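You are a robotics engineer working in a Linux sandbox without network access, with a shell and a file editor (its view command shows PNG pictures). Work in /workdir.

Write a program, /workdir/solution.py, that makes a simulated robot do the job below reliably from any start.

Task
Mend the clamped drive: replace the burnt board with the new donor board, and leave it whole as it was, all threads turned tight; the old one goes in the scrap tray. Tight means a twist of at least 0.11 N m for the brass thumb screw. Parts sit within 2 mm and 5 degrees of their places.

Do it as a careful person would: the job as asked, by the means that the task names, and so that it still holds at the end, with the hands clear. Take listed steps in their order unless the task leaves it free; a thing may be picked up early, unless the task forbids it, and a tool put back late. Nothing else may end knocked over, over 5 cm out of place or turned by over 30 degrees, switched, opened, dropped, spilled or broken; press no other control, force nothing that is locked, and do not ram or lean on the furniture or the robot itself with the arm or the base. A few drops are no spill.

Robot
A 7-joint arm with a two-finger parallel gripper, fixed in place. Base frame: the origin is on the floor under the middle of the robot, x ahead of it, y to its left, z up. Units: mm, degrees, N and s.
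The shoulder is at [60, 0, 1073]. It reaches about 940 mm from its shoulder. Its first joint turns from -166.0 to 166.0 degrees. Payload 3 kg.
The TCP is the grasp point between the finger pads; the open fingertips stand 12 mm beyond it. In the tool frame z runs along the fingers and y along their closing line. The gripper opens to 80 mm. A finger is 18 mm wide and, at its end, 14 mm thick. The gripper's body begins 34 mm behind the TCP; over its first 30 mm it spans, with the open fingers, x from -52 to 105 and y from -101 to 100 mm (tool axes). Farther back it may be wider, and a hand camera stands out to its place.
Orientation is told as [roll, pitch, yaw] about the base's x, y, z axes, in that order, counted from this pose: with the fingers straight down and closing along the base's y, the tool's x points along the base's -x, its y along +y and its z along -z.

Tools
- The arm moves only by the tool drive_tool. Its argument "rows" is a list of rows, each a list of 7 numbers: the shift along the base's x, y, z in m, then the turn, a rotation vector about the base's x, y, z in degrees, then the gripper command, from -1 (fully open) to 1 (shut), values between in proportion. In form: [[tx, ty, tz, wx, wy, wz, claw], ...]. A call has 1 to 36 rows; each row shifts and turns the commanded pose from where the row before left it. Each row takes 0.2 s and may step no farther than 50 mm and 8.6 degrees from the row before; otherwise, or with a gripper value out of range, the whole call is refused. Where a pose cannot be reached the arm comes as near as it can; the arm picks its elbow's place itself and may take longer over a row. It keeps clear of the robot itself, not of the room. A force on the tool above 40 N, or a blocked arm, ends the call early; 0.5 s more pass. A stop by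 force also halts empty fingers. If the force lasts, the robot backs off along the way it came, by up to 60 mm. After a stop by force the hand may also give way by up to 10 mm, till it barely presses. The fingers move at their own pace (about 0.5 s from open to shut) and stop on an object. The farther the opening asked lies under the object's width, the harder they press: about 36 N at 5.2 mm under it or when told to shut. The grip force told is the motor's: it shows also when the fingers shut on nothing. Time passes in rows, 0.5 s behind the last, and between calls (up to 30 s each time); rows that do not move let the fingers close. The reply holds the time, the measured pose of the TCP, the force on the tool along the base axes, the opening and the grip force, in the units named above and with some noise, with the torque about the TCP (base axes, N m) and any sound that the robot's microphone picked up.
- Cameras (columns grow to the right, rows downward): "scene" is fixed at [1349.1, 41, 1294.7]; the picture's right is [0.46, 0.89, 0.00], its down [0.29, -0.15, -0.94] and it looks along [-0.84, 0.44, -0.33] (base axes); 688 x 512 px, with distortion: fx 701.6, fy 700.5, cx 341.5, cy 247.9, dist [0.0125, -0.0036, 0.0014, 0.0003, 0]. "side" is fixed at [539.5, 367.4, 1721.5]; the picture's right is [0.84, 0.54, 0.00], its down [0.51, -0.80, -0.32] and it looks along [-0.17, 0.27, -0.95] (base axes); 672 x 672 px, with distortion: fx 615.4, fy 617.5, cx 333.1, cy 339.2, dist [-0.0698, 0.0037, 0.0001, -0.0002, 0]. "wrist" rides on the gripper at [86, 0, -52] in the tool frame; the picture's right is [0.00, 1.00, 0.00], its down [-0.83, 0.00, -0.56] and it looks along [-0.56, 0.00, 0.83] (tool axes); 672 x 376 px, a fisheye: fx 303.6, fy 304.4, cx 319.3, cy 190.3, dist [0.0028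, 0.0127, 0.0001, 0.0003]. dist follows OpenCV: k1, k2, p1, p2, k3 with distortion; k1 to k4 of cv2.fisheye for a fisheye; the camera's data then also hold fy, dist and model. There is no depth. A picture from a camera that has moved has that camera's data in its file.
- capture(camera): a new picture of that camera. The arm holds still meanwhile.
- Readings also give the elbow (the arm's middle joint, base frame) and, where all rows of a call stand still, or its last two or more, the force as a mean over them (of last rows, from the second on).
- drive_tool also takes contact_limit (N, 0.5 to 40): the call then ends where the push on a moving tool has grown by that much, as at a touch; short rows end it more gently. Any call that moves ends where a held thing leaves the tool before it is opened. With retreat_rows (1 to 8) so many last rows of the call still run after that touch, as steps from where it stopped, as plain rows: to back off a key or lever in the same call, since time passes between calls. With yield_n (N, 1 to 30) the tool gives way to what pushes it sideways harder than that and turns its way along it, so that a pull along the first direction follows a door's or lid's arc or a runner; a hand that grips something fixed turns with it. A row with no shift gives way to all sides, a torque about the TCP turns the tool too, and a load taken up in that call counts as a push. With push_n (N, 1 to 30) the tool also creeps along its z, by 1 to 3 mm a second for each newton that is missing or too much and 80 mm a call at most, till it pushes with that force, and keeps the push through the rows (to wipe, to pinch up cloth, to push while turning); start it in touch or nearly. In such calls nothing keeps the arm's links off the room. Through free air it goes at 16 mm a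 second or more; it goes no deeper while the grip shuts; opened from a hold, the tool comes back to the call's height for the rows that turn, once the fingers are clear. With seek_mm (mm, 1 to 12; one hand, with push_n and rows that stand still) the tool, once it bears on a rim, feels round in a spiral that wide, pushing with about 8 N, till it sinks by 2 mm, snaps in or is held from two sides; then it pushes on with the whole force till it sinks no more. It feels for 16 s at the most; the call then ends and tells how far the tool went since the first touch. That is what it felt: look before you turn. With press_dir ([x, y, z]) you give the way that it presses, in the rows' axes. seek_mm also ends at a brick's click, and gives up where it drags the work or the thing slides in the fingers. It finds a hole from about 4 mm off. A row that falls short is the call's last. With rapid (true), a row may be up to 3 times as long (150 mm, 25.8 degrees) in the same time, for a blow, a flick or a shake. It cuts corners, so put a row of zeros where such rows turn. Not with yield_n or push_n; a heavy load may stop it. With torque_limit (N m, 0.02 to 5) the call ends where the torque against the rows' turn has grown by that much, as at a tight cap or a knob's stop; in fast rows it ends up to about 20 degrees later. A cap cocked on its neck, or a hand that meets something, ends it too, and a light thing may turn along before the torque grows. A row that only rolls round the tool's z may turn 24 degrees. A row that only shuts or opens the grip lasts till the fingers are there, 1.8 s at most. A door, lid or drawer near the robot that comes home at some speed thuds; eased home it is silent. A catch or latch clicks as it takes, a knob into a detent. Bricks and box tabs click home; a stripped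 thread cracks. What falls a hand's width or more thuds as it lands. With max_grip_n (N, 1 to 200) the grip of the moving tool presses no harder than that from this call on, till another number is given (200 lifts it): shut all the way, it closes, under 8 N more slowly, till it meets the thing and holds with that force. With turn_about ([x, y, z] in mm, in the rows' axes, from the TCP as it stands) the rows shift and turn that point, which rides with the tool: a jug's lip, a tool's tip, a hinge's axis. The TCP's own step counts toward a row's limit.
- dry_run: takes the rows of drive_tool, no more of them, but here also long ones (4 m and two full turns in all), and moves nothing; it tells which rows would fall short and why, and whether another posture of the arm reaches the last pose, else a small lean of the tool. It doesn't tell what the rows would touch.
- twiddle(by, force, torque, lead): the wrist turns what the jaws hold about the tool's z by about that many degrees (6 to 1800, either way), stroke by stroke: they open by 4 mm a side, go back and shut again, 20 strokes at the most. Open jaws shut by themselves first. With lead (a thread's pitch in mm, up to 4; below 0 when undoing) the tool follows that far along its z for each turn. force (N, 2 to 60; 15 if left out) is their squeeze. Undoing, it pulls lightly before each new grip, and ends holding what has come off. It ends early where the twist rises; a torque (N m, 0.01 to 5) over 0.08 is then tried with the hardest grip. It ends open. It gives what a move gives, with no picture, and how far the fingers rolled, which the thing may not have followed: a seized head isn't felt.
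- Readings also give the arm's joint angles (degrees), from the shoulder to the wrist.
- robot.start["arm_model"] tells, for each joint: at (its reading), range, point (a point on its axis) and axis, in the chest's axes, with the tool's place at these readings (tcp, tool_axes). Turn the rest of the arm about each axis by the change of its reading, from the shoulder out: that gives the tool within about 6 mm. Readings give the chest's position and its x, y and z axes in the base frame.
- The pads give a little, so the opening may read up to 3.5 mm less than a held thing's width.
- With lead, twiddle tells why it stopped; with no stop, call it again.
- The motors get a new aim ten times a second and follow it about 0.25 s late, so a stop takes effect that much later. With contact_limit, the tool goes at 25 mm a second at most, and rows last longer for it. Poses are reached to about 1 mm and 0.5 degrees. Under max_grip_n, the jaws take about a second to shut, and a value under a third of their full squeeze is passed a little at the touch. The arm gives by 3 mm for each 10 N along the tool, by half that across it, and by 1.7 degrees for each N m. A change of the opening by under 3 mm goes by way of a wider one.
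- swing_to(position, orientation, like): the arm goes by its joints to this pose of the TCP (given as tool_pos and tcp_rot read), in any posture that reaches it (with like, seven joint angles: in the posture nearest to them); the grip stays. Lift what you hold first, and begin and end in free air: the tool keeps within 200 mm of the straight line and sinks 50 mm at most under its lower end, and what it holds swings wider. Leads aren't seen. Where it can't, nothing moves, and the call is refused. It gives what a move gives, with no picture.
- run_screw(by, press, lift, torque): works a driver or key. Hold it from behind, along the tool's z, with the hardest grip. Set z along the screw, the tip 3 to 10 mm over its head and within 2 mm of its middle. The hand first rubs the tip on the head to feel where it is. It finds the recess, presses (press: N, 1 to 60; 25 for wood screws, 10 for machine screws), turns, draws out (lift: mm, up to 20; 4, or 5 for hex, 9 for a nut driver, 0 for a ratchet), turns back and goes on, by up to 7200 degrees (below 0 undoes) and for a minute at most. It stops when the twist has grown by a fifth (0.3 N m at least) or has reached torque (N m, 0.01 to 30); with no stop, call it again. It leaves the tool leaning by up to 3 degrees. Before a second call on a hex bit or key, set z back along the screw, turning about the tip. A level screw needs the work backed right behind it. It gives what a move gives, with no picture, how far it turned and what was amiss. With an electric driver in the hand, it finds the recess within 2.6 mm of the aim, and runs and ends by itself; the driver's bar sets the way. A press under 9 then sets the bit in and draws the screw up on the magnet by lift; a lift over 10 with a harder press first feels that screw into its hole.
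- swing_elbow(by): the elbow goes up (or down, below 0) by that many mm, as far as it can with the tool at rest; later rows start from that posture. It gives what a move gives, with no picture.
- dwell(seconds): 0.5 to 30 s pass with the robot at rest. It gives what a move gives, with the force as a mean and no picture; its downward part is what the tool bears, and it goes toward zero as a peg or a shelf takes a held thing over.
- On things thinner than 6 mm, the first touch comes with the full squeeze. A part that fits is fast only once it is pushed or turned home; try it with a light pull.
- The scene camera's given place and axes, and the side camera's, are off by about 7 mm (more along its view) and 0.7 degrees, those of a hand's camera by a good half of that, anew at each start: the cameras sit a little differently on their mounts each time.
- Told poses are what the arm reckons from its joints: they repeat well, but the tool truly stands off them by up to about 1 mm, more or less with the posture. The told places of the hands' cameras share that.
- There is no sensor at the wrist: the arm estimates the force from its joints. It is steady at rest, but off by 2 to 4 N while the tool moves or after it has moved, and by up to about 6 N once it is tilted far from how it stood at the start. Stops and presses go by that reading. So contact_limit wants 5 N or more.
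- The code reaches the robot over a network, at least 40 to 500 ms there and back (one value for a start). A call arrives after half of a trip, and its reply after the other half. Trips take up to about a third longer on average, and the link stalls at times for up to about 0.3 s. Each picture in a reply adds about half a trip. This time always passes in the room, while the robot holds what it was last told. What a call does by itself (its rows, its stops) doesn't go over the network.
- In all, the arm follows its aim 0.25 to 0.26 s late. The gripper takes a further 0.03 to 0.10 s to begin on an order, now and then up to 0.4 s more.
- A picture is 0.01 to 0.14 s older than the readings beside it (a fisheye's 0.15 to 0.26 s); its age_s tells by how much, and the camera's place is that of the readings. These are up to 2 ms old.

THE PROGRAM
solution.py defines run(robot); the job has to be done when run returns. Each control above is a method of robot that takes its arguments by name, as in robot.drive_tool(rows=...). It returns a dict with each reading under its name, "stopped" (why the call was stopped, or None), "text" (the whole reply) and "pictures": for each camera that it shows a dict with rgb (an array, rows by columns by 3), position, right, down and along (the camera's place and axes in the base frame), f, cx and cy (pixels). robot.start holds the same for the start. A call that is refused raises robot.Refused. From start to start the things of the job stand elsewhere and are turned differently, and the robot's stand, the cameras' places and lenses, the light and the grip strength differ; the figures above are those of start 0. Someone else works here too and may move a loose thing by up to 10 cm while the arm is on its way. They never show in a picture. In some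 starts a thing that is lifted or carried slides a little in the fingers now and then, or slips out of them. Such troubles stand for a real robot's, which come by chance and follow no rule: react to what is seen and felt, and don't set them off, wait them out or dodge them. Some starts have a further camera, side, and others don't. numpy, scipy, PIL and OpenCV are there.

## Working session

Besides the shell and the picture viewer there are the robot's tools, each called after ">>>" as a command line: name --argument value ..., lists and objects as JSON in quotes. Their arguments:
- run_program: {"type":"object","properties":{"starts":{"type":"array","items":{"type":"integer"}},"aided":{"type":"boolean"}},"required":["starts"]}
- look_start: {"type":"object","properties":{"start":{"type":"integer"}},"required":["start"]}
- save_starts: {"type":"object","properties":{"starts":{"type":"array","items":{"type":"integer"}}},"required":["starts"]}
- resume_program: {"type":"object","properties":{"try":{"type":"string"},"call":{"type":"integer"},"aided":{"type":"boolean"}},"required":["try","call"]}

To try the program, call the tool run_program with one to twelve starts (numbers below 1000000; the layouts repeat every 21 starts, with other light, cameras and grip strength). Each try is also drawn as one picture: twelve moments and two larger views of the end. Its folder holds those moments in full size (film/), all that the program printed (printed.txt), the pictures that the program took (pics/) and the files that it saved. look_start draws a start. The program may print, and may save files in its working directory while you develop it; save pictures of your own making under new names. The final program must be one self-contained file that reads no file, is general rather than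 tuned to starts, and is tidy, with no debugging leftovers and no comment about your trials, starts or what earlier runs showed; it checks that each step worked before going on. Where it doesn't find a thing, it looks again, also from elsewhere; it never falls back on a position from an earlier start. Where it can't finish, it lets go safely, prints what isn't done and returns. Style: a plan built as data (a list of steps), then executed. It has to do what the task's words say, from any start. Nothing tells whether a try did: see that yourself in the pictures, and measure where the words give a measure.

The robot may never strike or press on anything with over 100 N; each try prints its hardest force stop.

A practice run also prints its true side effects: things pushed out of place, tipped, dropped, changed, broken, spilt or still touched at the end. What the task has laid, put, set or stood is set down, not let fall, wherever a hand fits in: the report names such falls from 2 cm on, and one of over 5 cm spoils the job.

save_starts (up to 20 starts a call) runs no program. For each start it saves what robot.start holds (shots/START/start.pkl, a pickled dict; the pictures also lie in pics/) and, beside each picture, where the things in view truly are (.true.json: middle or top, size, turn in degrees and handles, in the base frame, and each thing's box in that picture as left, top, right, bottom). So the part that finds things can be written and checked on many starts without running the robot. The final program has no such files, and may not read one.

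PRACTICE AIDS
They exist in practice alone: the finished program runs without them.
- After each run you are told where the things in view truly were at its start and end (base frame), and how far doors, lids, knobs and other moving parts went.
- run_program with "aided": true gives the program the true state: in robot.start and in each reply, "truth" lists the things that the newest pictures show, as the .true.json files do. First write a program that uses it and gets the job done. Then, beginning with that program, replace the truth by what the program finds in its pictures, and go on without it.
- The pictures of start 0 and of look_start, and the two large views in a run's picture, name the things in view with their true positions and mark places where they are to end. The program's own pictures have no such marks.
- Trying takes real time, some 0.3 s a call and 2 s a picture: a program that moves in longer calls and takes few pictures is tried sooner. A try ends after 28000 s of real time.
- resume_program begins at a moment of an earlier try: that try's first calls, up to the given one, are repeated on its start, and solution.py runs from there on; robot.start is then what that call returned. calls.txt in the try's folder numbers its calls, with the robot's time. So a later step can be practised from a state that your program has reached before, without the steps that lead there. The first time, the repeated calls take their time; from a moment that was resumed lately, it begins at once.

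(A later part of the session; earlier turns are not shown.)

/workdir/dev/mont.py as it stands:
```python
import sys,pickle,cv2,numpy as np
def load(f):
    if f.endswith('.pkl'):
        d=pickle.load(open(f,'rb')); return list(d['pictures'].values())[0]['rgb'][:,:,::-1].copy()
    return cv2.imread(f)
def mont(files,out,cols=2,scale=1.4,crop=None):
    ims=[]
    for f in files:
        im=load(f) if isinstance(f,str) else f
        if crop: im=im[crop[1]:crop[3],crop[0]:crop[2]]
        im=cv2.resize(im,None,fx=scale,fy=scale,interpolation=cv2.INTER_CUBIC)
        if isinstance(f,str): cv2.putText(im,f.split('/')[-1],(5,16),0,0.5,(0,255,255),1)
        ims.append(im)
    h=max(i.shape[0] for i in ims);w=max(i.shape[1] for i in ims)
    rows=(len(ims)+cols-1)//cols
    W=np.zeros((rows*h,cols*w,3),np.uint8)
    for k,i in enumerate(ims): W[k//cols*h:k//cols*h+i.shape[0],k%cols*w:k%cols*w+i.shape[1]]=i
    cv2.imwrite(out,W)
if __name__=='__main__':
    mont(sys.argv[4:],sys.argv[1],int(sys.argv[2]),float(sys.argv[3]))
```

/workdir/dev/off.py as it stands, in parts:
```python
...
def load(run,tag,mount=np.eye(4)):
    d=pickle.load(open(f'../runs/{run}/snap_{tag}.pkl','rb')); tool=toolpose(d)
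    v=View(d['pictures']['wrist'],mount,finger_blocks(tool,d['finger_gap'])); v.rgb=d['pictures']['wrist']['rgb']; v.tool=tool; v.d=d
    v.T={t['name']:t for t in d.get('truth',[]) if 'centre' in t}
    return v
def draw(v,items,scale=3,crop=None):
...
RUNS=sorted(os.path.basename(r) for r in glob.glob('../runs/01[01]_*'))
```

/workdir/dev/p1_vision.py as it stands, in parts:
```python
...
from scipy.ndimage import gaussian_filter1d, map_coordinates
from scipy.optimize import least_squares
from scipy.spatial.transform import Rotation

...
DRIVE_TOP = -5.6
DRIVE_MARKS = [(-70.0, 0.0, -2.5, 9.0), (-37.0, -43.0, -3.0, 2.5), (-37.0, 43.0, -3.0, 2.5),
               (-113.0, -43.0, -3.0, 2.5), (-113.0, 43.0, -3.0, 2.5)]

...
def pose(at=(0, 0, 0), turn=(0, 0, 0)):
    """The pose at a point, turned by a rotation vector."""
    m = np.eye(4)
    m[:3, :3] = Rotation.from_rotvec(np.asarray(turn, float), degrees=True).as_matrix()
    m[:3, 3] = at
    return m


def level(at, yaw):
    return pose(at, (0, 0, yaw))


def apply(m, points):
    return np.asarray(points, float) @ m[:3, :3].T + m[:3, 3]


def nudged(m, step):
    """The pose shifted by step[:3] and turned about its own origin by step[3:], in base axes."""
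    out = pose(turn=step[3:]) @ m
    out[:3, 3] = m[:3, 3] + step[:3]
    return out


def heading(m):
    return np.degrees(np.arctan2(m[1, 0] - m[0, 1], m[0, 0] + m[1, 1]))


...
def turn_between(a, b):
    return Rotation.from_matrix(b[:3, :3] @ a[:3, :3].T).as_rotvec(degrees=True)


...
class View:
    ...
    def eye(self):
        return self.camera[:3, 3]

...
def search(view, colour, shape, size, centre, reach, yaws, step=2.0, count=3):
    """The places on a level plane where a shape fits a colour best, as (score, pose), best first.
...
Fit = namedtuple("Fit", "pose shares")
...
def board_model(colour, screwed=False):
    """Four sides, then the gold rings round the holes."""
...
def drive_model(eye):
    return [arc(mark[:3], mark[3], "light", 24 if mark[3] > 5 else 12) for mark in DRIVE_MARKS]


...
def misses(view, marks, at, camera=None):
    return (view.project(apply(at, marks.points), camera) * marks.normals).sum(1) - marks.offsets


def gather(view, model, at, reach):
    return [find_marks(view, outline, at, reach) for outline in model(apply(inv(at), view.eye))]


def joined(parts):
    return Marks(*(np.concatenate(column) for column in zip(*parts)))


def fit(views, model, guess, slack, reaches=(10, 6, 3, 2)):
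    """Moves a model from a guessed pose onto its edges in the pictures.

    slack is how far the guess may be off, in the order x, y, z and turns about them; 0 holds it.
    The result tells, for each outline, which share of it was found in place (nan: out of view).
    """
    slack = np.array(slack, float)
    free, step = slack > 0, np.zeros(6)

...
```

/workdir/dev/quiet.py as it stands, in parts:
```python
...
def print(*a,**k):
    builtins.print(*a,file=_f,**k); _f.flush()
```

View /workdir/pics/m.png

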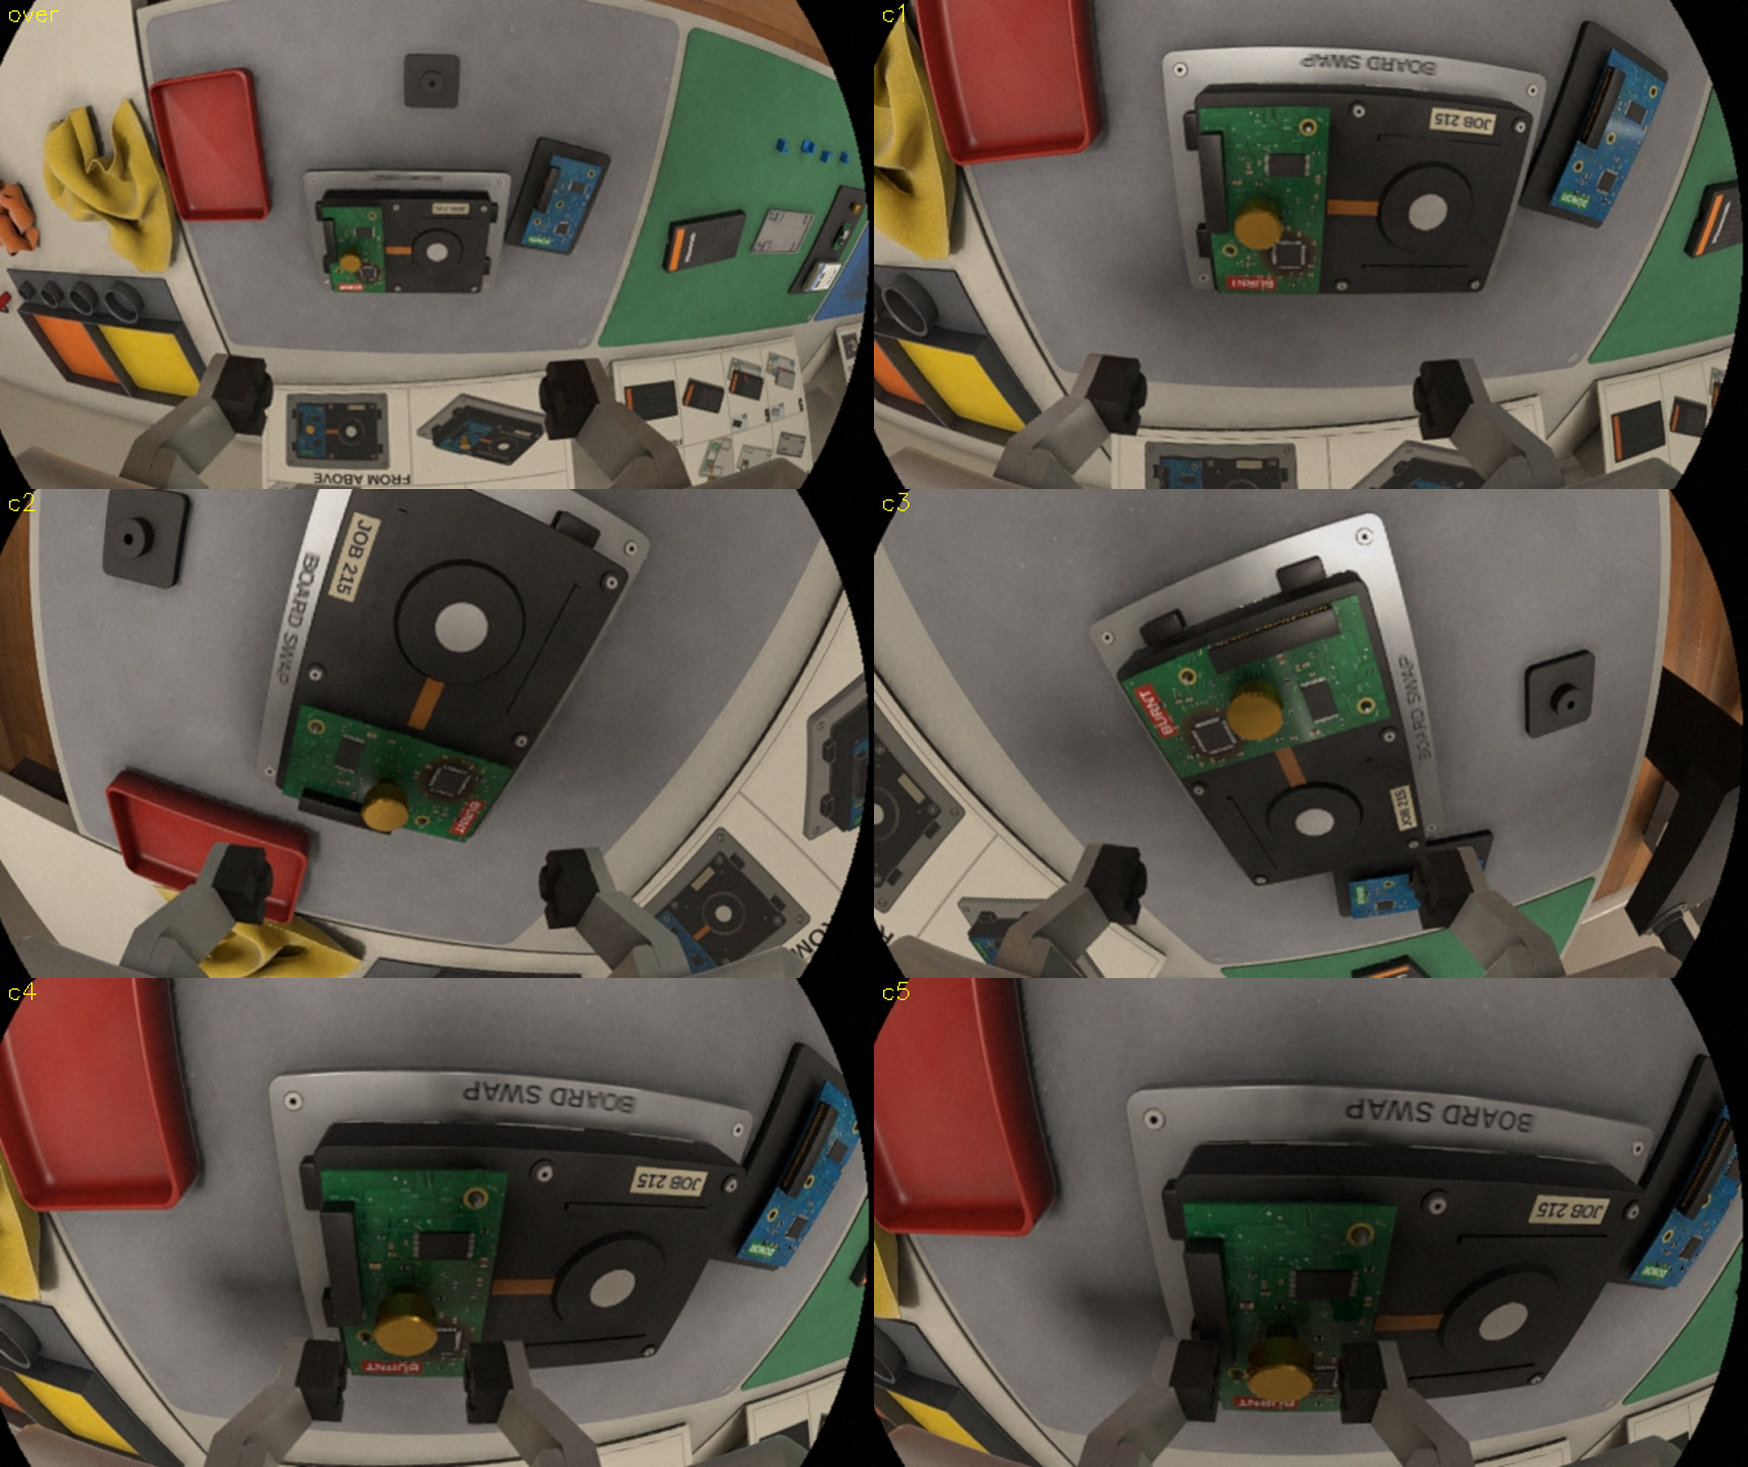

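```bash
cd /workdir/dev; cat > t3.py <<'E'
from off import *
def calibrate(views, model, guess, reaches=(8,5,3,2), zs=3.0, pre=None):
    """joint: mount (6) + pose (x,y,z,yaw)"""
    x=np.zeros(10)
    sl=np.array([4,4,4,.5,.5,.5, 10,10,zs,10])
    def parts(x): return pose(x[:3],x[3:6]), nudged(guess,np.r_[x[6:9],0,0,x[9]])
    # first: per view fit
    own=[fit([v],model,guess,[8,8,5,0,0,3],reaches=(14,8,4,2)).pose for v in views]
    for k,reach in enumerate((3,3,2)):
        mount,at=parts(x)
        for v in views: v.camera=v.told@mount
        marks=[joined(gather(v,model,own[i] if k==0 else at,reach)) for i,v in enumerate(views)]
        def cost(x):
            mount,at=parts(x)
            off=np.concatenate([misses(v,m,at,v.told@mount) for v,m in zip(views,marks)]); w=np.concatenate([m.weights for m in marks])
            soft=3 if k==0 else 0.6
            return np.r_[w*np.sign(off)*soft*np.sqrt(np.log1p((off/soft)**2)),x/sl*2]
        x=least_squares(cost,x,max_nfev=30).x
    mount,at=parts(x)
    for v in views: v.camera=v.told@mount
    rms=[np.sqrt(np.average(misses(v,m,at)**2,weights=m.weights)) for v,m in zip(views,marks)]
    return mount,at,x,rms
def calrun(r,model=None,tags=('c1','c2','c3','c4'),**k):
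    vs=[load(r,t) for t in tags]
    B=vs[0].T['burnt board']['centre']; g=level((B[0],B[1],787.6),0)
    return vs,*calibrate(vs,model or board_model('green',True),g,**k)
if __name__=='__main__':
  for r in RUNS:
    t0=time.time()
    vs,mount,at,x,rms=calrun(r)
    print(r,x,np.array(rms),'%.1f'%(time.time()-t0))
    if r==RUNS[0]:
        mont([draw(v,[(board_model('green',True),at),(drive_model,at)],3,(330,250)) for v in vs],'../pics/m.png',2,1)
E
python t3.py
```

```text
010_start1 [ 2.82 -1.51 -3.21  0.16  0.03 -0.38 -1.44  0.54 -1.14 -0.16] [0.44 0.51 0.34 0.48] 0.3
010_start2 [-1.7   3.99 10.95  0.17  0.18  0.03 -0.64  0.81  3.88 -0.1 ] [0.38 0.41 0.27 0.35] 0.3
010_start3 [ 4.69 -0.36 -1.28  0.01 -0.13  0.19 -1.71 -0.47 -0.51 -0.35] [0.46 0.44 0.46 0.37] 0.2
010_start4 [-0.44  3.21  5.84  0.1   0.21  0.01  0.25 -0.29  1.62 -0.18] [0.4  0.38 0.36 0.47] 0.2
010_start5 [-0.04 -1.04 -2.19  0.04  0.08  0.01  0.83 -0.   -0.66 -0.04] [0.44 0.44 0.31 0.53] 0.2
010_start9 [-0.63  2.02  3.58 -0.06  0.11 -0.06 -0.69  0.57  0.87  0.28] [0.46 0.47 0.35 0.48] 0.2
011_start10 [-0.72  3.63  3.55 -0.29  0.02 -0.21 -1.77  1.07  0.37 -0.18] [0.39 0.42 0.3  0.36] 0.2
011_start11 [-0.16  0.39  0.1  -0.31 -0.29 -0.4   0.59  0.9  -0.14 -0.02] [0.39 0.39 0.3  0.52] 0.2
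011_start12 [-1.41 -2.1   1.48 -0.1  -0.    0.05  0.47 -0.07  1.47  0.08] [0.44 0.44 0.34 0.41] 0.2
011_start13 [-2.57  0.36 -1.76  0.41 -0.41  0.04  0.47 -0.81 -0.93 -0.02] [0.42 0.41 0.36 0.5 ] 0.2
011_start14 [-1.21 -0.3   4.11 -0.15  0.31  0.31  0.61  0.77  1.82  0.29] [0.52 0.43 0.34 0.52] 0.2
011_start6 [-0.88 -2.69 -1.45 -0.15 -0.37 -0.65 -0.93  1.18  0.39  0.28] [0.45 0.43 0.38 0.47] 0.2
011_start7 [-0.92  2.57  4.82 -0.38  0.3  -0.13  0.89  0.26  1.2   0.01] [0.37 0.42 0.34 0.45] 0.2
011_start8 [ 4.27 -0.71  4.66 -0.17  0.19 -0.33  0.28 -1.01  2.41 -0.13] [0.46 0.54 0.4  0.54] 0.3
```

View /workdir/pics/m.png

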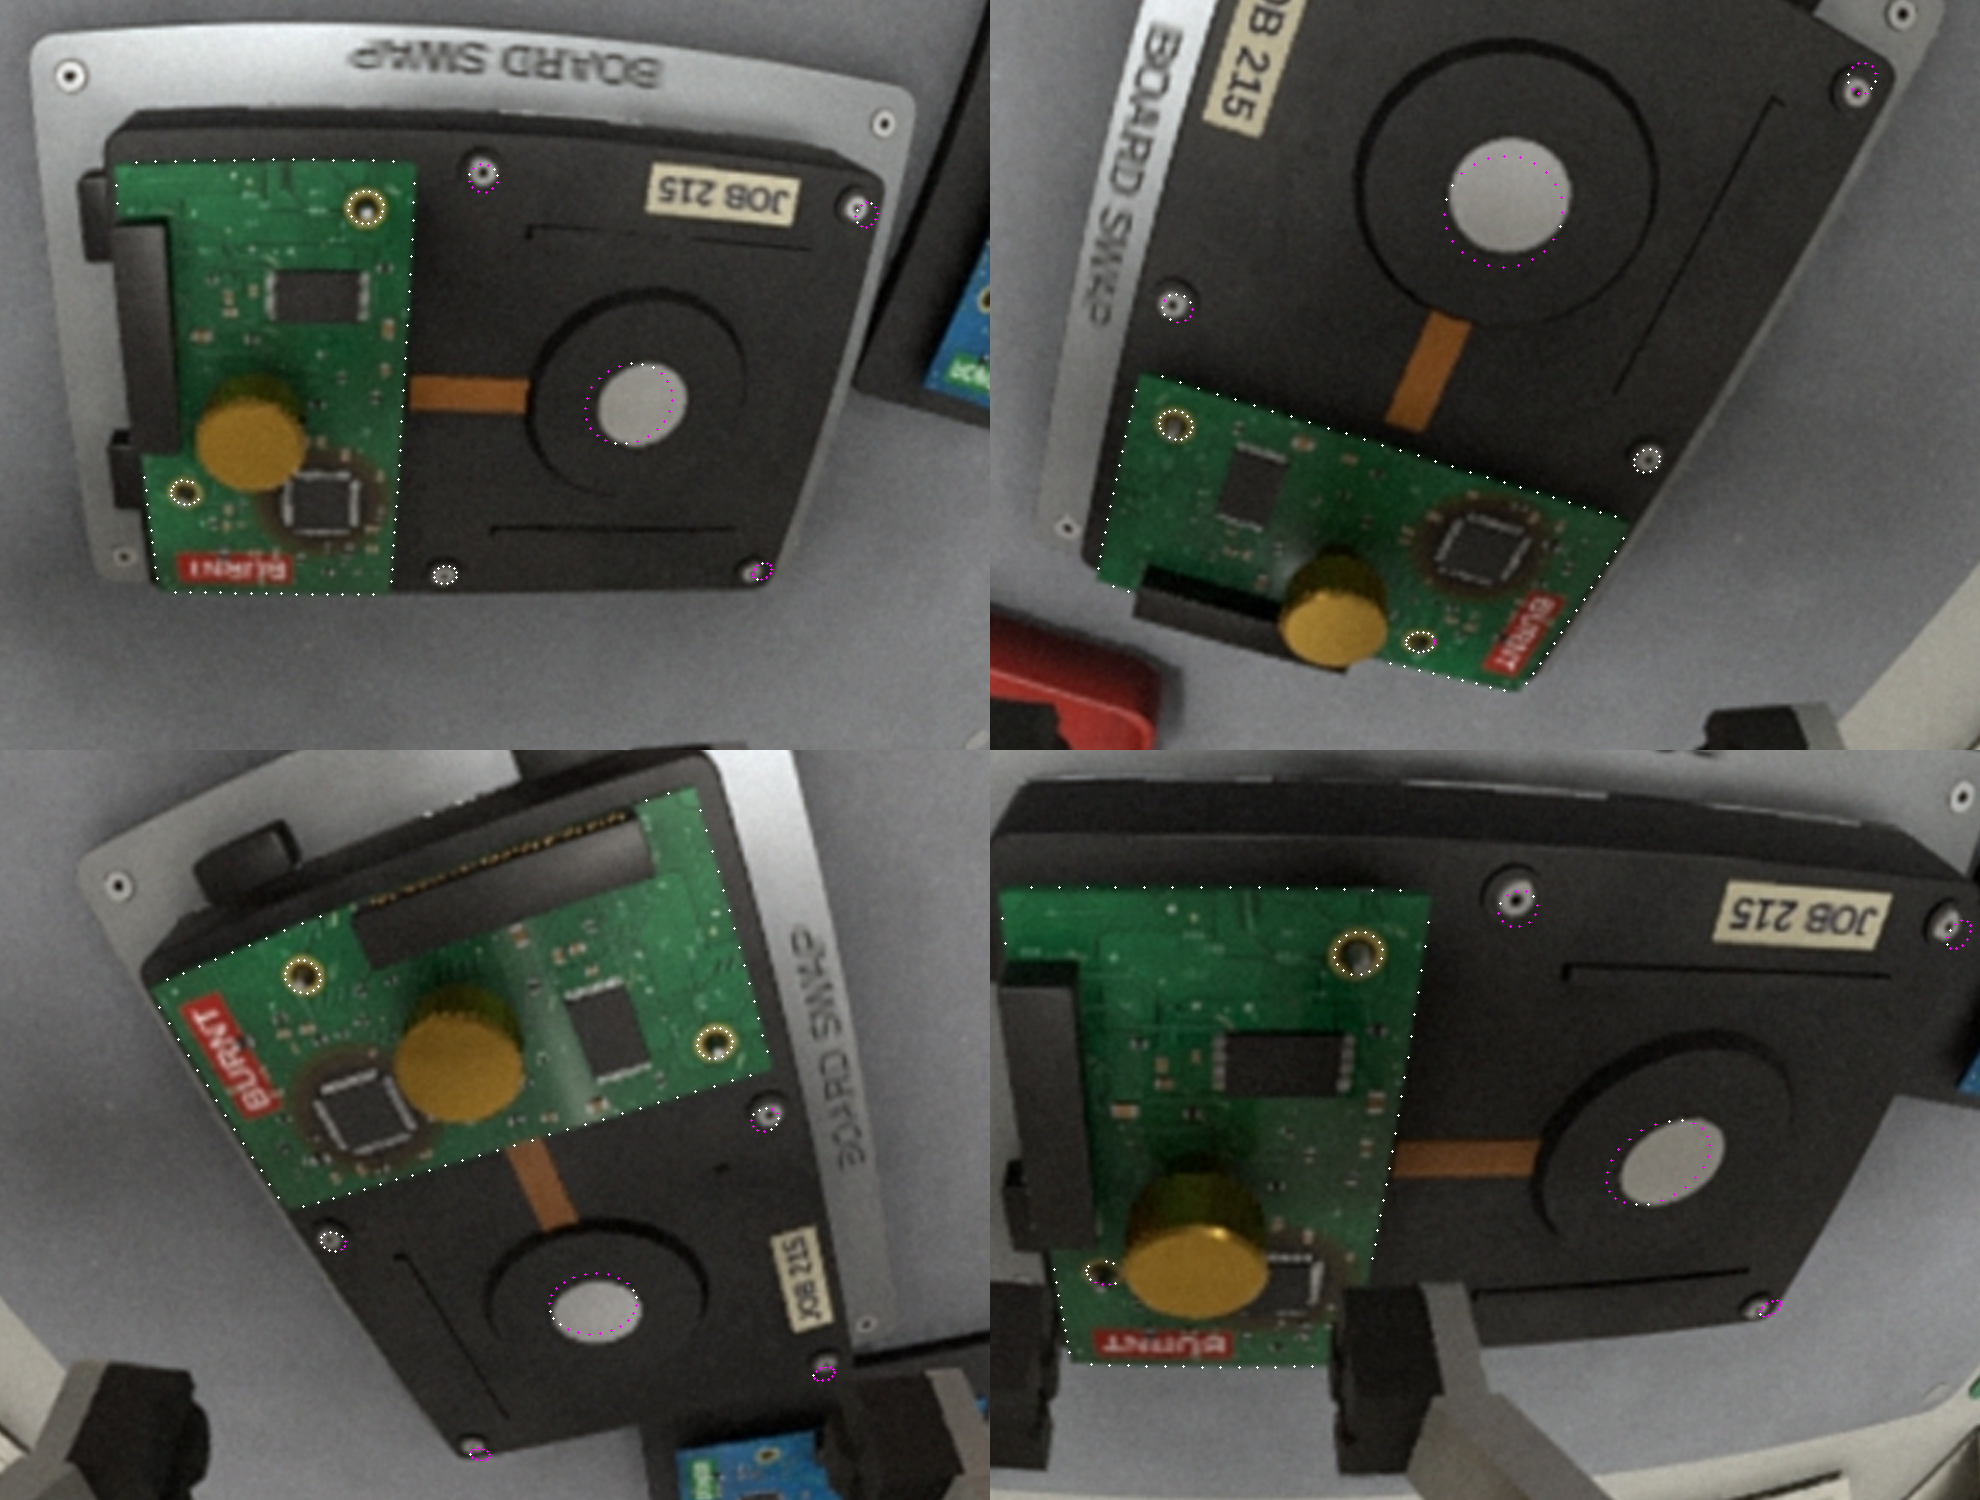

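```bash
cd /workdir/dev; cat > t4.py <<'E'
from t3 import *
import re
def touchz(r):
    for l in open(f'../runs/{r}/log.txt'):
        if l.startswith('touch'): return float(re.search(r'\[([^\]]*)\]',l).group(1).split(',')[2])
res=[]
for r in RUNS:
    vs=[load(r,t) for t in ('c1','c2','c3','c4')]
    B=vs[0].T['burnt board']['centre']; g=level((B[0],B[1],787.6),0)
    mount,at,x,rms=calibrate(vs,board_model('green',True),g,zs=0.3)
    row=[]
    for mk in V.DRIVE_MARKS:
        best=None
        for rad in ([8.5] if mk[3]>5 else [2.2]):
            model=lambda eye:[arc((0,0,0),rad,'light',24 if rad>5 else 12)]
            f=fit(vs,model,at@pose(mk[:3]),[5,5,5,0,0,0],reaches=(7,5,3,2))
            ms=[joined(gather(v,model,f.pose,2)) for v in vs]
            e=np.concatenate([misses(v,m,f.pose) for v,m in zip(vs,ms)])
            row.append([*apply(inv(at),f.pose[:3,3]),e.mean()])
    res.append(row); print(r,x,touchz(r))
res=np.array(res); print(np.median(res,0)); print(res.std(0))
E
python t4.py
```

```text
Traceback (most recent call last):
  File "/workdir/dev/t4.py", line 20, in <module>
    res.append(row); print(r,x,touchz(r))
                               ~~~~~~^^^
  File "/workdir/dev/t4.py", line 4, in touchz
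    for l in open(f'../runs/{r}/log.txt'):
             ~~~~^^^^^^^^^^^^^^^^^^^^^^^^
FileNotFoundError: [Errno 2] No such file or directory: '../runs/010_start1/log.txt'
```

```bash
cd /workdir/dev; sed -i "s#for l in open(f'../runs/{r}/log.txt'):#for l in open(f'../runs/{r}/'+('log.txt' if r[:3]=='011' else 'printed.txt')):#" t4.py; python t4.py
```

```text
010_start1 [ 2.83 -0.9  -4.13  0.15  0.03 -0.38 -1.44  0.54 -0.02 -0.16] 794.8
010_start2 [-1.76  1.87 14.09  0.18  0.2   0.03 -0.64  0.81  0.06 -0.1 ] 794.2
010_start3 [ 4.69 -0.08 -1.69  0.01 -0.14  0.19 -1.71 -0.47 -0.01 -0.35] 793.2
010_start4 [-0.45  2.34  7.14  0.12  0.21  0.03  0.25 -0.29  0.03 -0.19] 795.0
010_start5 [-0.03 -0.68 -2.72  0.03  0.08  0.02  0.83 -0.   -0.01 -0.04] 794.1
010_start9 [-0.63  1.55  4.28 -0.06  0.11 -0.06 -0.69  0.57  0.01  0.27] 793.4
011_start10 [-0.72  3.43  3.85 -0.29  0.02 -0.21 -1.77  1.07  0.01 -0.18] 793.2
011_start11 [-0.16  0.46 -0.01 -0.31 -0.29 -0.4   0.59  0.9  -0.   -0.02] 795.1
011_start12 [-1.43 -2.89  2.65 -0.09  0.    0.05  0.47 -0.07  0.02  0.09] 794.2
011_start13 [-2.56  0.87 -2.51  0.41 -0.41  0.05  0.46 -0.81 -0.01 -0.02] 794.5
011_start14 [-1.16 -1.28  5.6  -0.14  0.3   0.28  0.61  0.78  0.03  0.29] 794.5
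011_start6 [-0.88 -2.91 -1.14 -0.15 -0.37 -0.65 -0.93  1.18  0.01  0.28] 794.8
011_start7 [-0.93  1.91  5.79 -0.38  0.3  -0.13  0.89  0.26  0.02  0.01] 794.2
011_start8 [ 4.25 -2.01  6.59 -0.16  0.2  -0.33  0.29 -1.01  0.04 -0.13] 794.1
[[ -72.34   -0.48   -1.69   -0.53]
 [ -36.93  -44.     -3.86   -0.22]
 [ -36.83   43.96   -3.95   -0.42]
 [-110.9   -43.88   -4.     -0.45]
 [-110.8    44.18   -4.43   -0.27]]
[[0.15 0.1  0.15 0.04]
 [0.02 0.05 0.09 0.1 ]
 [0.06 0.09 0.12 0.1 ]
 [0.32 0.1  0.47 0.1 ]
 [0.11 0.18 0.24 0.04]]
```

```bash
cd /workdir/dev; python - <<'E'
import re
s=open('p1_vision.py').read()
s=s.replace("""DRIVE_MARKS = [(-70.0, 0.0, -2.5, 9.0), (-37.0, -43.0, -3.0, 2.5), (-37.0, 43.0, -3.0, 2.5),
               (-113.0, -43.0, -3.0, 2.5), (-113.0, 43.0, -3.0, 2.5)]""","""DRIVE_MARKS = [(-72.3, -0.4, -1.7, 8.2), (-37.0, -44.0, -3.9, 2.0), (-37.0, 44.0, -3.9, 2.0),
               (-111.0, -44.0, -4.1, 2.0), (-111.0, 44.0, -4.1, 2.0)]""")
open('p1_vision.py','w').write(s)
E
cat > t5.py <<'E'
from off import *
ims=[]
for r,t in [(a,b) for a in sys.argv[1].split(',') for b in sys.argv[2].split(',')]:
    v=load(r,t); im=np.clip(v.layers['rgb'][:,:,::-1],0,255).astype(np.uint8)[200:376,235:405]; im=cv2.resize(im,None,fx=3,fy=3,interpolation=cv2.INTER_CUBIC); cv2.putText(im,r+t,(5,16),0,0.6,(0,255,255),1); ims.append(im)
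mont(ims,'../pics/m.png',4,1)
E
python t5.py 010_start1,011_start7,011_start12 s1,s3,r2,r4
```

```text
(no output)
```

View /workdir/pics/m.png

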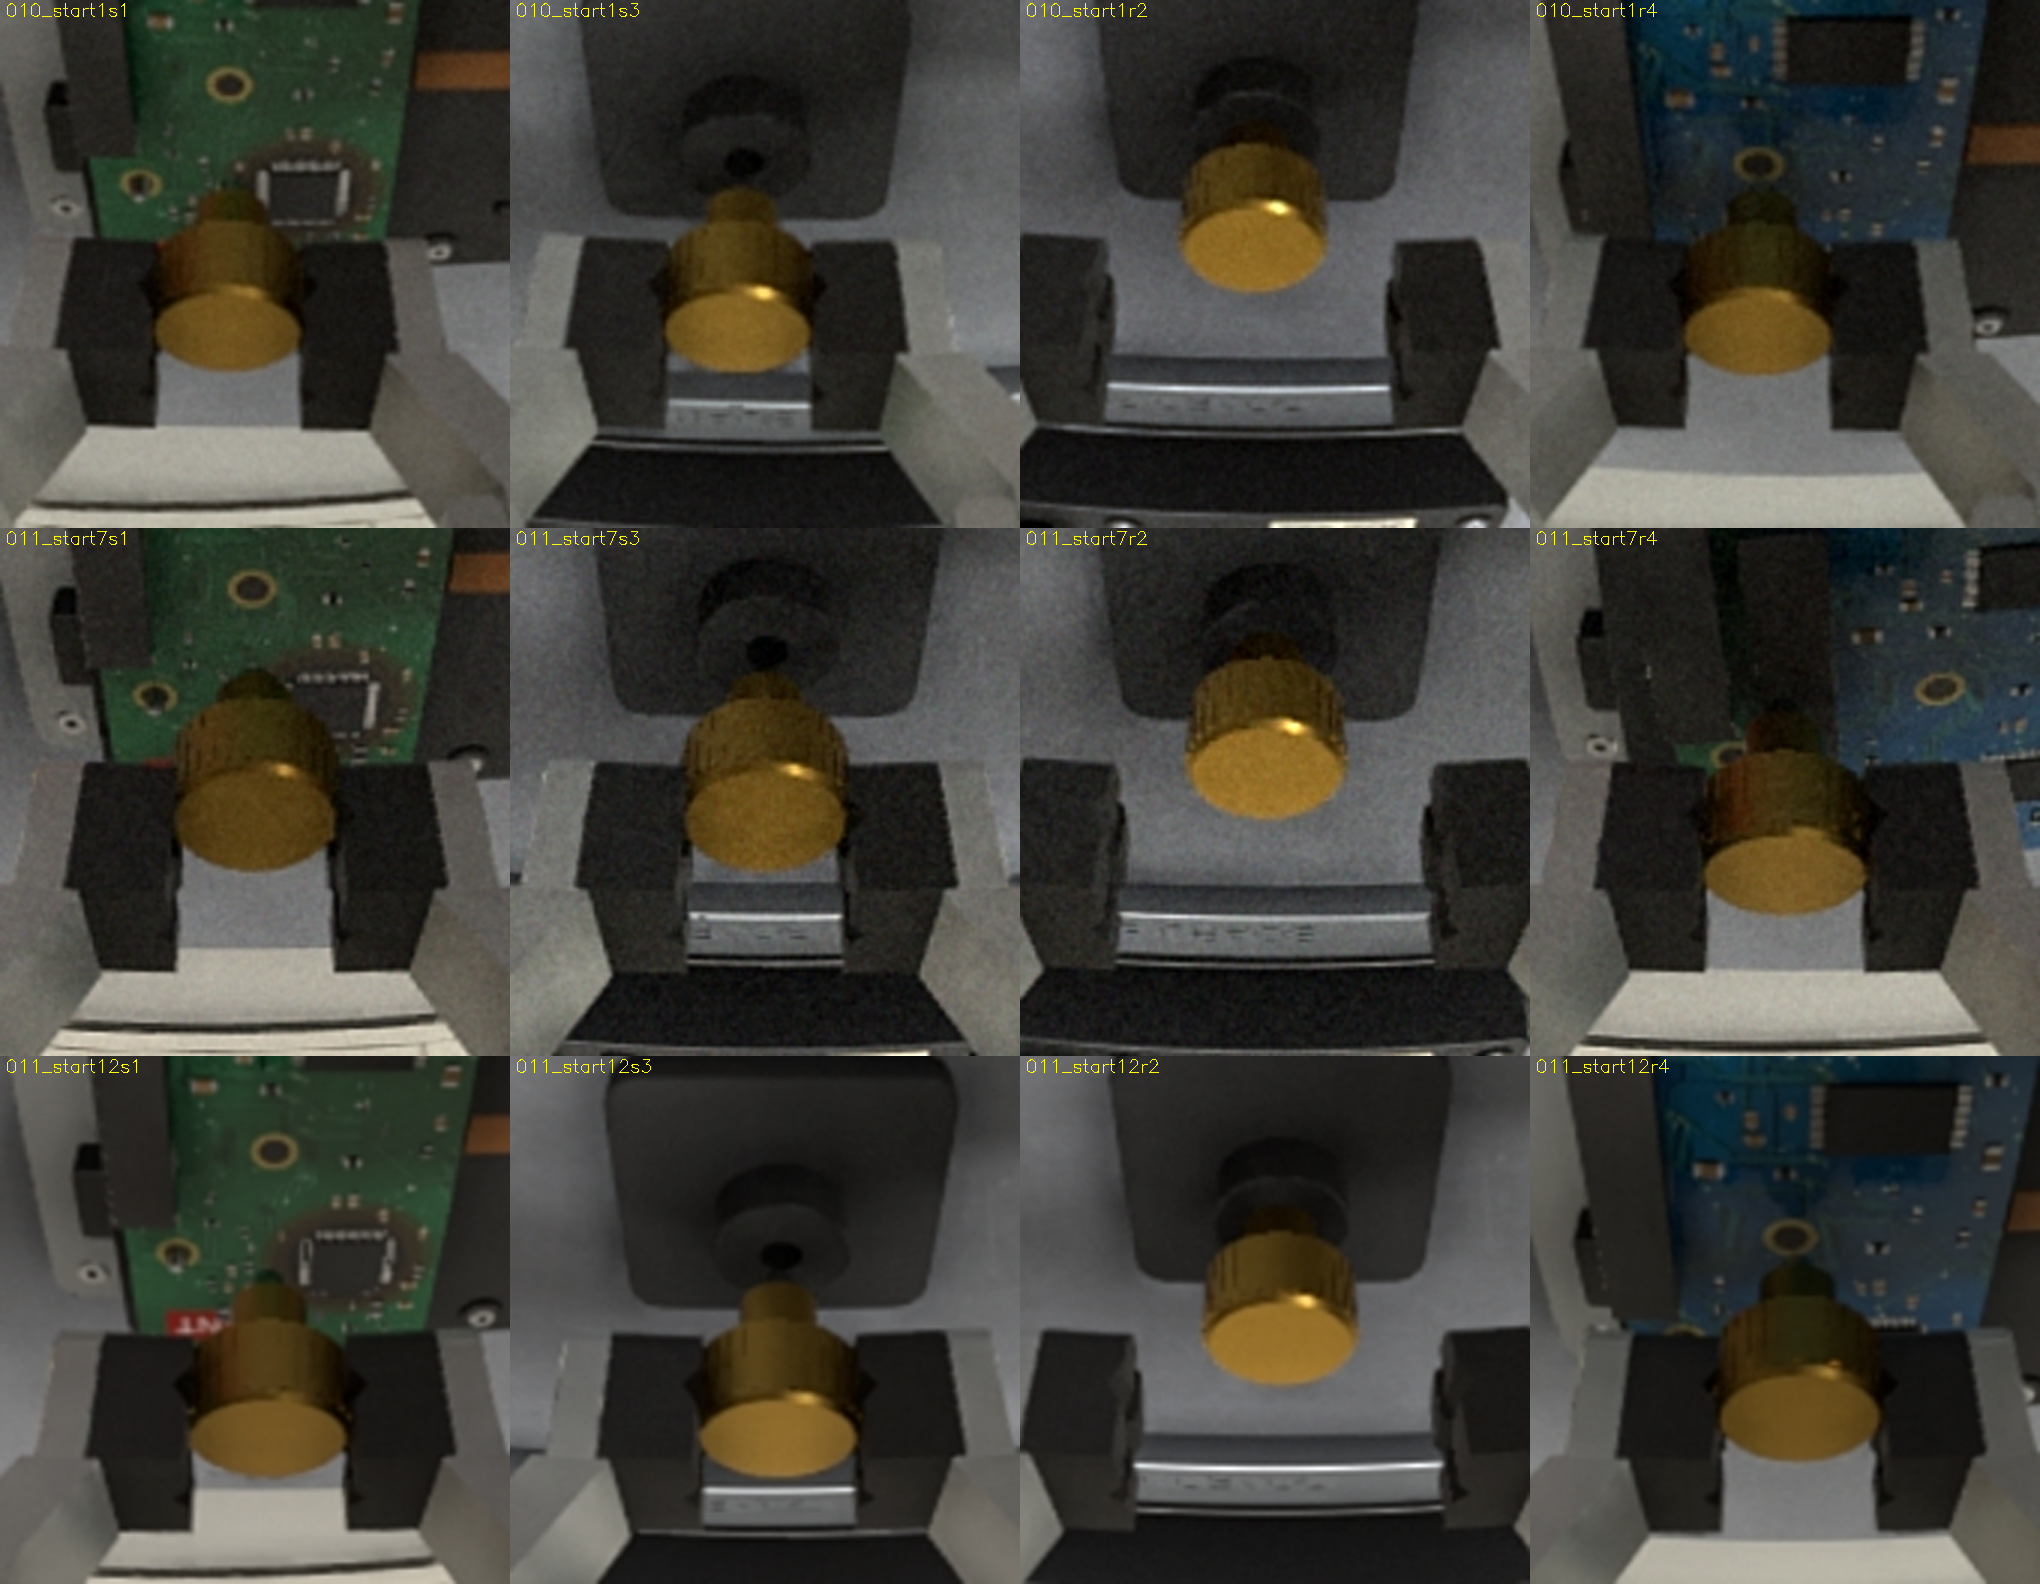

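```bash
cd /workdir/dev; cat > t6.py <<'E'
from t3 import *
import re
def touchz(r):
    for l in open(f'../runs/{r}/'+('log.txt' if r[:3]=='011' else 'printed.txt')):
        if l.startswith('touch'): return float(re.search(r'\[([^\]]*)\]',l).group(1).split(',')[2])
bm=board_model('green',True)
full=lambda eye: bm(eye)+drive_model(eye)
C={}
for r in RUNS:
    vs=[load(r,t) for t in ('c1','c2','c3','c4')]
    B=vs[0].T['burnt board']['centre']; g=level((B[0],B[1],787.6),0)
    mount,at,x,rms=calibrate(vs,full,g,zs=5)
    g=level((B[0],B[1],touchz(r)-6.6),0)
    mount,at,x2,rms=calibrate(vs,full,g,zs=0.1)
    C[r]=(mount,at,at[:3,3]-[B[0],B[1],787.6])
    f=fit(vs,full,at,[3,3,3,3,3,3],reaches=(3,2))
    print(r,x[6:],x2,np.array(rms),'%.1f'%(touchz(r)-794.2),turn_between(at,f.pose))
pickle.dump(C,open('calib.pkl','wb'))
E
python t6.py
```

```text
010_start1 [-1.4   0.49 -1.94 -0.22] [ 2.32 -0.8  -4.11  0.04  0.13 -0.05 -1.43  0.33 -0.   -0.47] [1.   0.97 0.59 1.25] 0.6 [-0.13  0.14  0.06]
010_start2 [-0.63  0.79  6.63 -0.13] [-1.02 -2.37  4.18  0.09 -0.06  0.04  0.83  1.56  0.   -0.16] [0.99 0.87 0.89 0.9 ] 0.0 [0.16 0.23 0.21]
010_start3 [-1.7  -0.49 -0.84 -0.48] [-1.35 -0.68 -0.52  0.01 -0.12  0.09  0.06 -0.43 -0.   -0.46] [1.06 0.7  0.65 1.  ] -1.0 [0.07 0.37 0.14]
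010_start4 [ 0.29 -0.3   2.69 -0.19] [-0.6   2.64  6.36  0.09  0.27 -0.04  0.29 -0.27  0.   -0.18] [0.63 0.52 0.64 0.68] 0.8 [0.17 0.07 0.02]
010_start5 [ 0.85 -0.03 -1.06 -0.06] [ 0.07 -0.85 -2.63 -0.    0.04  0.01  0.85 -0.02 -0.   -0.07] [0.77 0.62 0.7  0.87] -0.1 [-0.18  0.11  0.01]
010_start9 [-0.63  0.53  1.53  0.17] [-0.61  0.9   4.86 -0.12  0.09  0.01 -0.63  0.54  0.    0.16] [0.78 0.68 0.76 0.8 ] -0.8 [-0.03 -0.08  0.01]
011_start10 [-1.74  1.04  0.66 -0.22] [-0.25 -1.8   0.94 -0.01 -0.11 -0.16 -2.   -1.22  0.   -0.41] [1.14 0.58 0.99 0.71] -1.0 [ 0.07 -0.16  0.05]
011_start11 [ 0.63  0.88 -0.24 -0.1 ] [-0.16  0.83 -0.82 -0.36 -0.29 -0.39  0.63  0.88 -0.   -0.1 ] [0.72 0.53 0.7  0.84] 0.9 [ 0.03 -0.07 -0.01]
011_start12 [ 0.49 -0.08  2.53  0.03] [-1.36 -2.96  2.68 -0.11 -0.02  0.05  0.49 -0.09  0.    0.04] [0.73 0.6  0.65 0.76] 0.0 [-0.11  0.07  0.02]
011_start13 [ 0.49 -0.82 -1.54 -0.08] [-2.39  1.05 -2.62  0.39 -0.26 -0.07  0.12 -0.78 -0.    0.11] [0.67 1.18 0.8  0.76] 0.3 [-0.12  0.13 -0.1 ]
011_start14 [0.65 0.74 3.09 0.25] [-1.03 -1.23  5.37 -0.17  0.24  0.28  0.64  0.75  0.    0.25] [0.85 0.72 0.78 0.83] 0.3 [-0.04  0.1   0.01]
011_start6 [-0.89  1.15  0.67  0.24] [-0.88 -2.62 -1.66 -0.16 -0.38 -0.64 -0.9   1.14  0.    0.3 ] [0.75 0.66 0.68 0.89] 0.6 [-0.12  0.13 -0.03]
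011_start7 [ 0.92  0.24  1.99 -0.02] [-0.24 -2.12  2.4  -0.03  0.07  0.01  0.77 -1.94  0.   -0.42] [1.03 0.96 0.83 0.9 ] 0.0 [-0.31 -0.01  0.15]
011_start8 [ 0.31 -1.03  4.1  -0.15] [ 0.28 -0.8   3.76  0.34  0.1   0.13  1.63 -1.01  0.   -0.68] [1.07 0.86 0.97 1.08] -0.1 [ 0.02  0.   -0.12]
```

```bash
cd /workdir/dev; python - <<'E'
s=open('p1_vision.py').read()
s=s.replace("-1.7, 8.2)","-1.7, 8.8)").replace(", 2.0)",", 2.4)")
a=s.index("def fit(views")
s=s[:a]+'''def settle(offsets, weights, values, slack, soft):
    """The values, each within about its slack of zero, that bring most of the offsets to zero."""
    for _ in range(5):
        off = offsets(values)
        slope = np.array([offsets(values + step) - off for step in 1e-3 * np.eye(len(values))]).T * 1e3
        trust = weights ** 2 / (1 + (off / soft) ** 2)
        values = values - np.linalg.solve(slope.T * trust @ slope + np.diag(slack ** -2.0),
                                          slope.T * trust @ off + values / slack ** 2)
    return values


def fit(views, model, guess, slack, reaches=(10, 6, 3, 2)):
    """Moves a model from a guessed pose onto its edges in the pictures.

    slack is how far the guess may be off, in the order x, y, z and turns about them; 0 holds it.
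    The result tells, for each outline, which share of it was found in place (nan: out of view).
    """
    step = np.zeros(6)
    for reach in reaches:
        marks = [joined(gather(view, model, nudged(guess, step), reach)) for view in views]

        def offsets(values):
            at = nudged(guess, values)
            return np.concatenate([misses(view, some, at) for view, some in zip(views, marks)])

        step = settle(offsets, joined(marks).weights, step, np.maximum(slack, 1e-3), max(0.6, reach / 4))
    at = nudged(guess, step)
    shares = []
    for parts in zip(*[gather(view, model, at, 3) for view in views]):
        good = np.concatenate([(abs(misses(v, m, at)) < 1.2) & (m.weights > 0.15) for v, m in zip(views, parts)])
        shares.append(good.mean() if len(good) >= 4 else np.nan)
    return Fit(at, np.array(shares))


def calibrate(views, model, guesses, height=None):
    """Finds how the hand's camera truly sits, and the pose of a level thing seen in all the views.

    guesses holds the thing's pose as each view alone tells it; height fixes its z, where known.
    """
    start = level(guesses[0][:3, 3], heading(guesses[0]))
    start[2, 3] = start[2, 3] if height is None else height
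    slack = np.array([3, 3, 5, 0.4, 0.4, 0.4, 10, 10, 10 if height is None else 0.01, 1e-3, 1e-3, 5])
    marks = [joined(gather(view, model, guess, 2)) for view, guess in zip(views, guesses)]

    def offsets(values):
        mount, at = pose(values[:3], values[3:6]), nudged(start, values[6:])
        return np.concatenate([misses(view, some, at, view.told @ mount) for view, some in zip(views, marks)])

    values = np.zeros(12)
    for soft in (30, 2, 0.6):
        values = settle(offsets, joined(marks).weights, values, slack, soft)
    return pose(values[:3], values[3:6]), nudged(start, values[6:]), np.median(abs(offsets(values)))
'''
s=s.replace("from scipy.optimize import least_squares\n","")
open('p1_vision.py','w').write(s)
E
cat > t6.py <<'E'
from off import *
import re
def touchz(r):
    for l in open(f'../runs/{r}/'+('log.txt' if r[:3]=='011' else 'printed.txt')):
        if l.startswith('touch'): return float(re.search(r'\[([^\]]*)\]',l).group(1).split(',')[2])
bm=board_model('green',True)
full=lambda eye: bm(eye)+drive_model(eye)
def vec(m): return np.r_[m[:3,3],Rotation.from_matrix(m[:3,:3]).as_rotvec(degrees=True)]
C={}; bias=[]
for r in RUNS:
    vs=[load(r,t) for t in ('c1','c2','c3','c4')]
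    B=vs[0].T['burnt board']['centre']; g=level((B[0],B[1],787.6),0)
    own=[fit([v],bm,g,[8,8,8,0,0,3],reaches=(16,10,5,3)).pose for v in vs]
    own=[fit([v],full,o,[3,3,3,1,1,1],reaches=(4,3,2)).pose for v,o in zip(vs,own)]
    mount,at,e0=calibrate(vs,full,own); z0=at[2,3]
    mount,at,e=calibrate(vs,full,own,touchz(r)-6.6)
    C[r]=(mount,at,at[:3,3]-[B[0],B[1],787.6])
    for v in vs: v.camera=v.told@mount
    f=fit(vs,full,at,[3,3,3,3,3,3],reaches=(3,2))
    print(r,vec(mount),C[r][2],'%.2f z0 %.1f e %.2f %.2f'%(heading(at),z0-at[2,3],e0,e),turn_between(at,f.pose))
    bias.append([[np.median(misses(v,m,at)) if len(m.points)>3 else np.nan for m in gather(v,full,at,2)] for v in vs])
pickle.dump(C,open('calib.pkl','wb'))
print(np.nanmean(bias,0))
E
python t6.py
```

```text
010_start1 [ 2.42 -0.45 -4.79  0.17  0.18 -0.57] [-1.46  0.6   0.6 ] 0.02 z0 -2.9 e 0.26 0.26 [-0.04 -0.05 -0.01]
010_start2 [-2.01  1.88 14.17  0.17  0.31 -0.03] [-0.64  0.87  0.  ] -0.03 z0 6.5 e 0.25 0.25 [-0.03 -0.08 -0.01]
010_start3 [ 5.36 -0.67 -0.87  0.   -0.38  0.46] [-1.72 -0.56 -1.  ] -0.80 z0 0.1 e 0.31 0.31 [-0.02  0.05  0.01]
010_start4 [-1.02  2.92  6.39  0.15  0.43 -0.03] [ 0.28 -0.22  0.8 ] -0.09 z0 0.1 e 0.27 0.27 [ 0.09 -0.13 -0.02]
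010_start5 [-0.06 -0.89 -2.71 -0.04  0.08  0.1 ] [ 0.87 -0.02 -0.1 ] -0.17 z0 -0.6 e 0.30 0.30 [-0.09 -0.05 -0.  ]
010_start9 [-0.99  1.05  4.8  -0.09  0.23  0.01] [-0.63  0.58 -0.8 ] 0.25 z0 0.3 e 0.35 0.35 [ 0.   -0.2  -0.03]
011_start10 [-0.74  2.72  4.74 -0.36  0.04 -0.22] [-1.78  1.09 -1.  ] -0.17 z0 -0.3 e 0.26 0.26 [-0.04 -0.06 -0.01]
011_start11 [-0.31  0.7  -0.88 -0.45 -0.24 -0.37] [0.64 0.91 0.9 ] -0.08 z0 -2.2 e 0.28 0.28 [ 0.09 -0.17 -0.04]
011_start12 [-1.31 -3.04  2.72 -0.16 -0.03  0.12] [ 0.47 -0.08  0.  ] -0.04 z0 5.7 e 0.26 0.27 [-0.1  -0.03 -0.  ]
011_start13 [-2.27  1.08 -2.86  0.42 -0.52  0.25] [ 0.47 -0.86  0.3 ] -0.35 z0 -2.3 e 0.30 0.29 [-0.08 -0.05 -0.01]
011_start14 [-1.22 -1.28  5.35 -0.21  0.3   0.37] [0.65 0.77 0.3 ] 0.20 z0 2.9 e 0.34 0.33 [ 0.01 -0.03 -0.01]
011_start6 [-0.93 -2.54 -1.62 -0.16 -0.35 -0.79] [-0.95  1.22  0.6 ] 0.38 z0 1.9 e 0.29 0.28 [-0.09 -0.03 -0.  ]
011_start7 [-1.2   1.79  5.87 -0.45  0.41 -0.24] [ 0.9   0.33 -0.  ] 0.15 z0 -0.4 e 0.29 0.29 [ 0.01 -0.09 -0.02]
011_start8 [ 3.77 -2.13  6.6  -0.2   0.39 -0.47] [ 0.27 -0.93 -0.1 ] 0.06 z0 5.9 e 0.33 0.33 [-0.09 -0.09 -0.02]
[[-0.37 -0.28 -0.12  0.17  0.51  0.46 -0.48  0.22 -0.14  0.03 -0.13]
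 [ 0.14 -0.08 -0.07 -0.06  0.55  0.63 -0.2   0.19 -0.08   nan  0.18]
 [-0.04  0.03 -0.16 -0.11  0.46  0.39 -0.41  0.06 -0.05 -0.24 -0.05]
 [-0.47 -0.46  0.01 -0.19  0.23  0.42 -0.45  0.33   nan -0.17  0.  ]]/workdir/dev/t6.py:23: RuntimeWarning: Mean of empty slice
  print(np.nanmean(bias,0))
```

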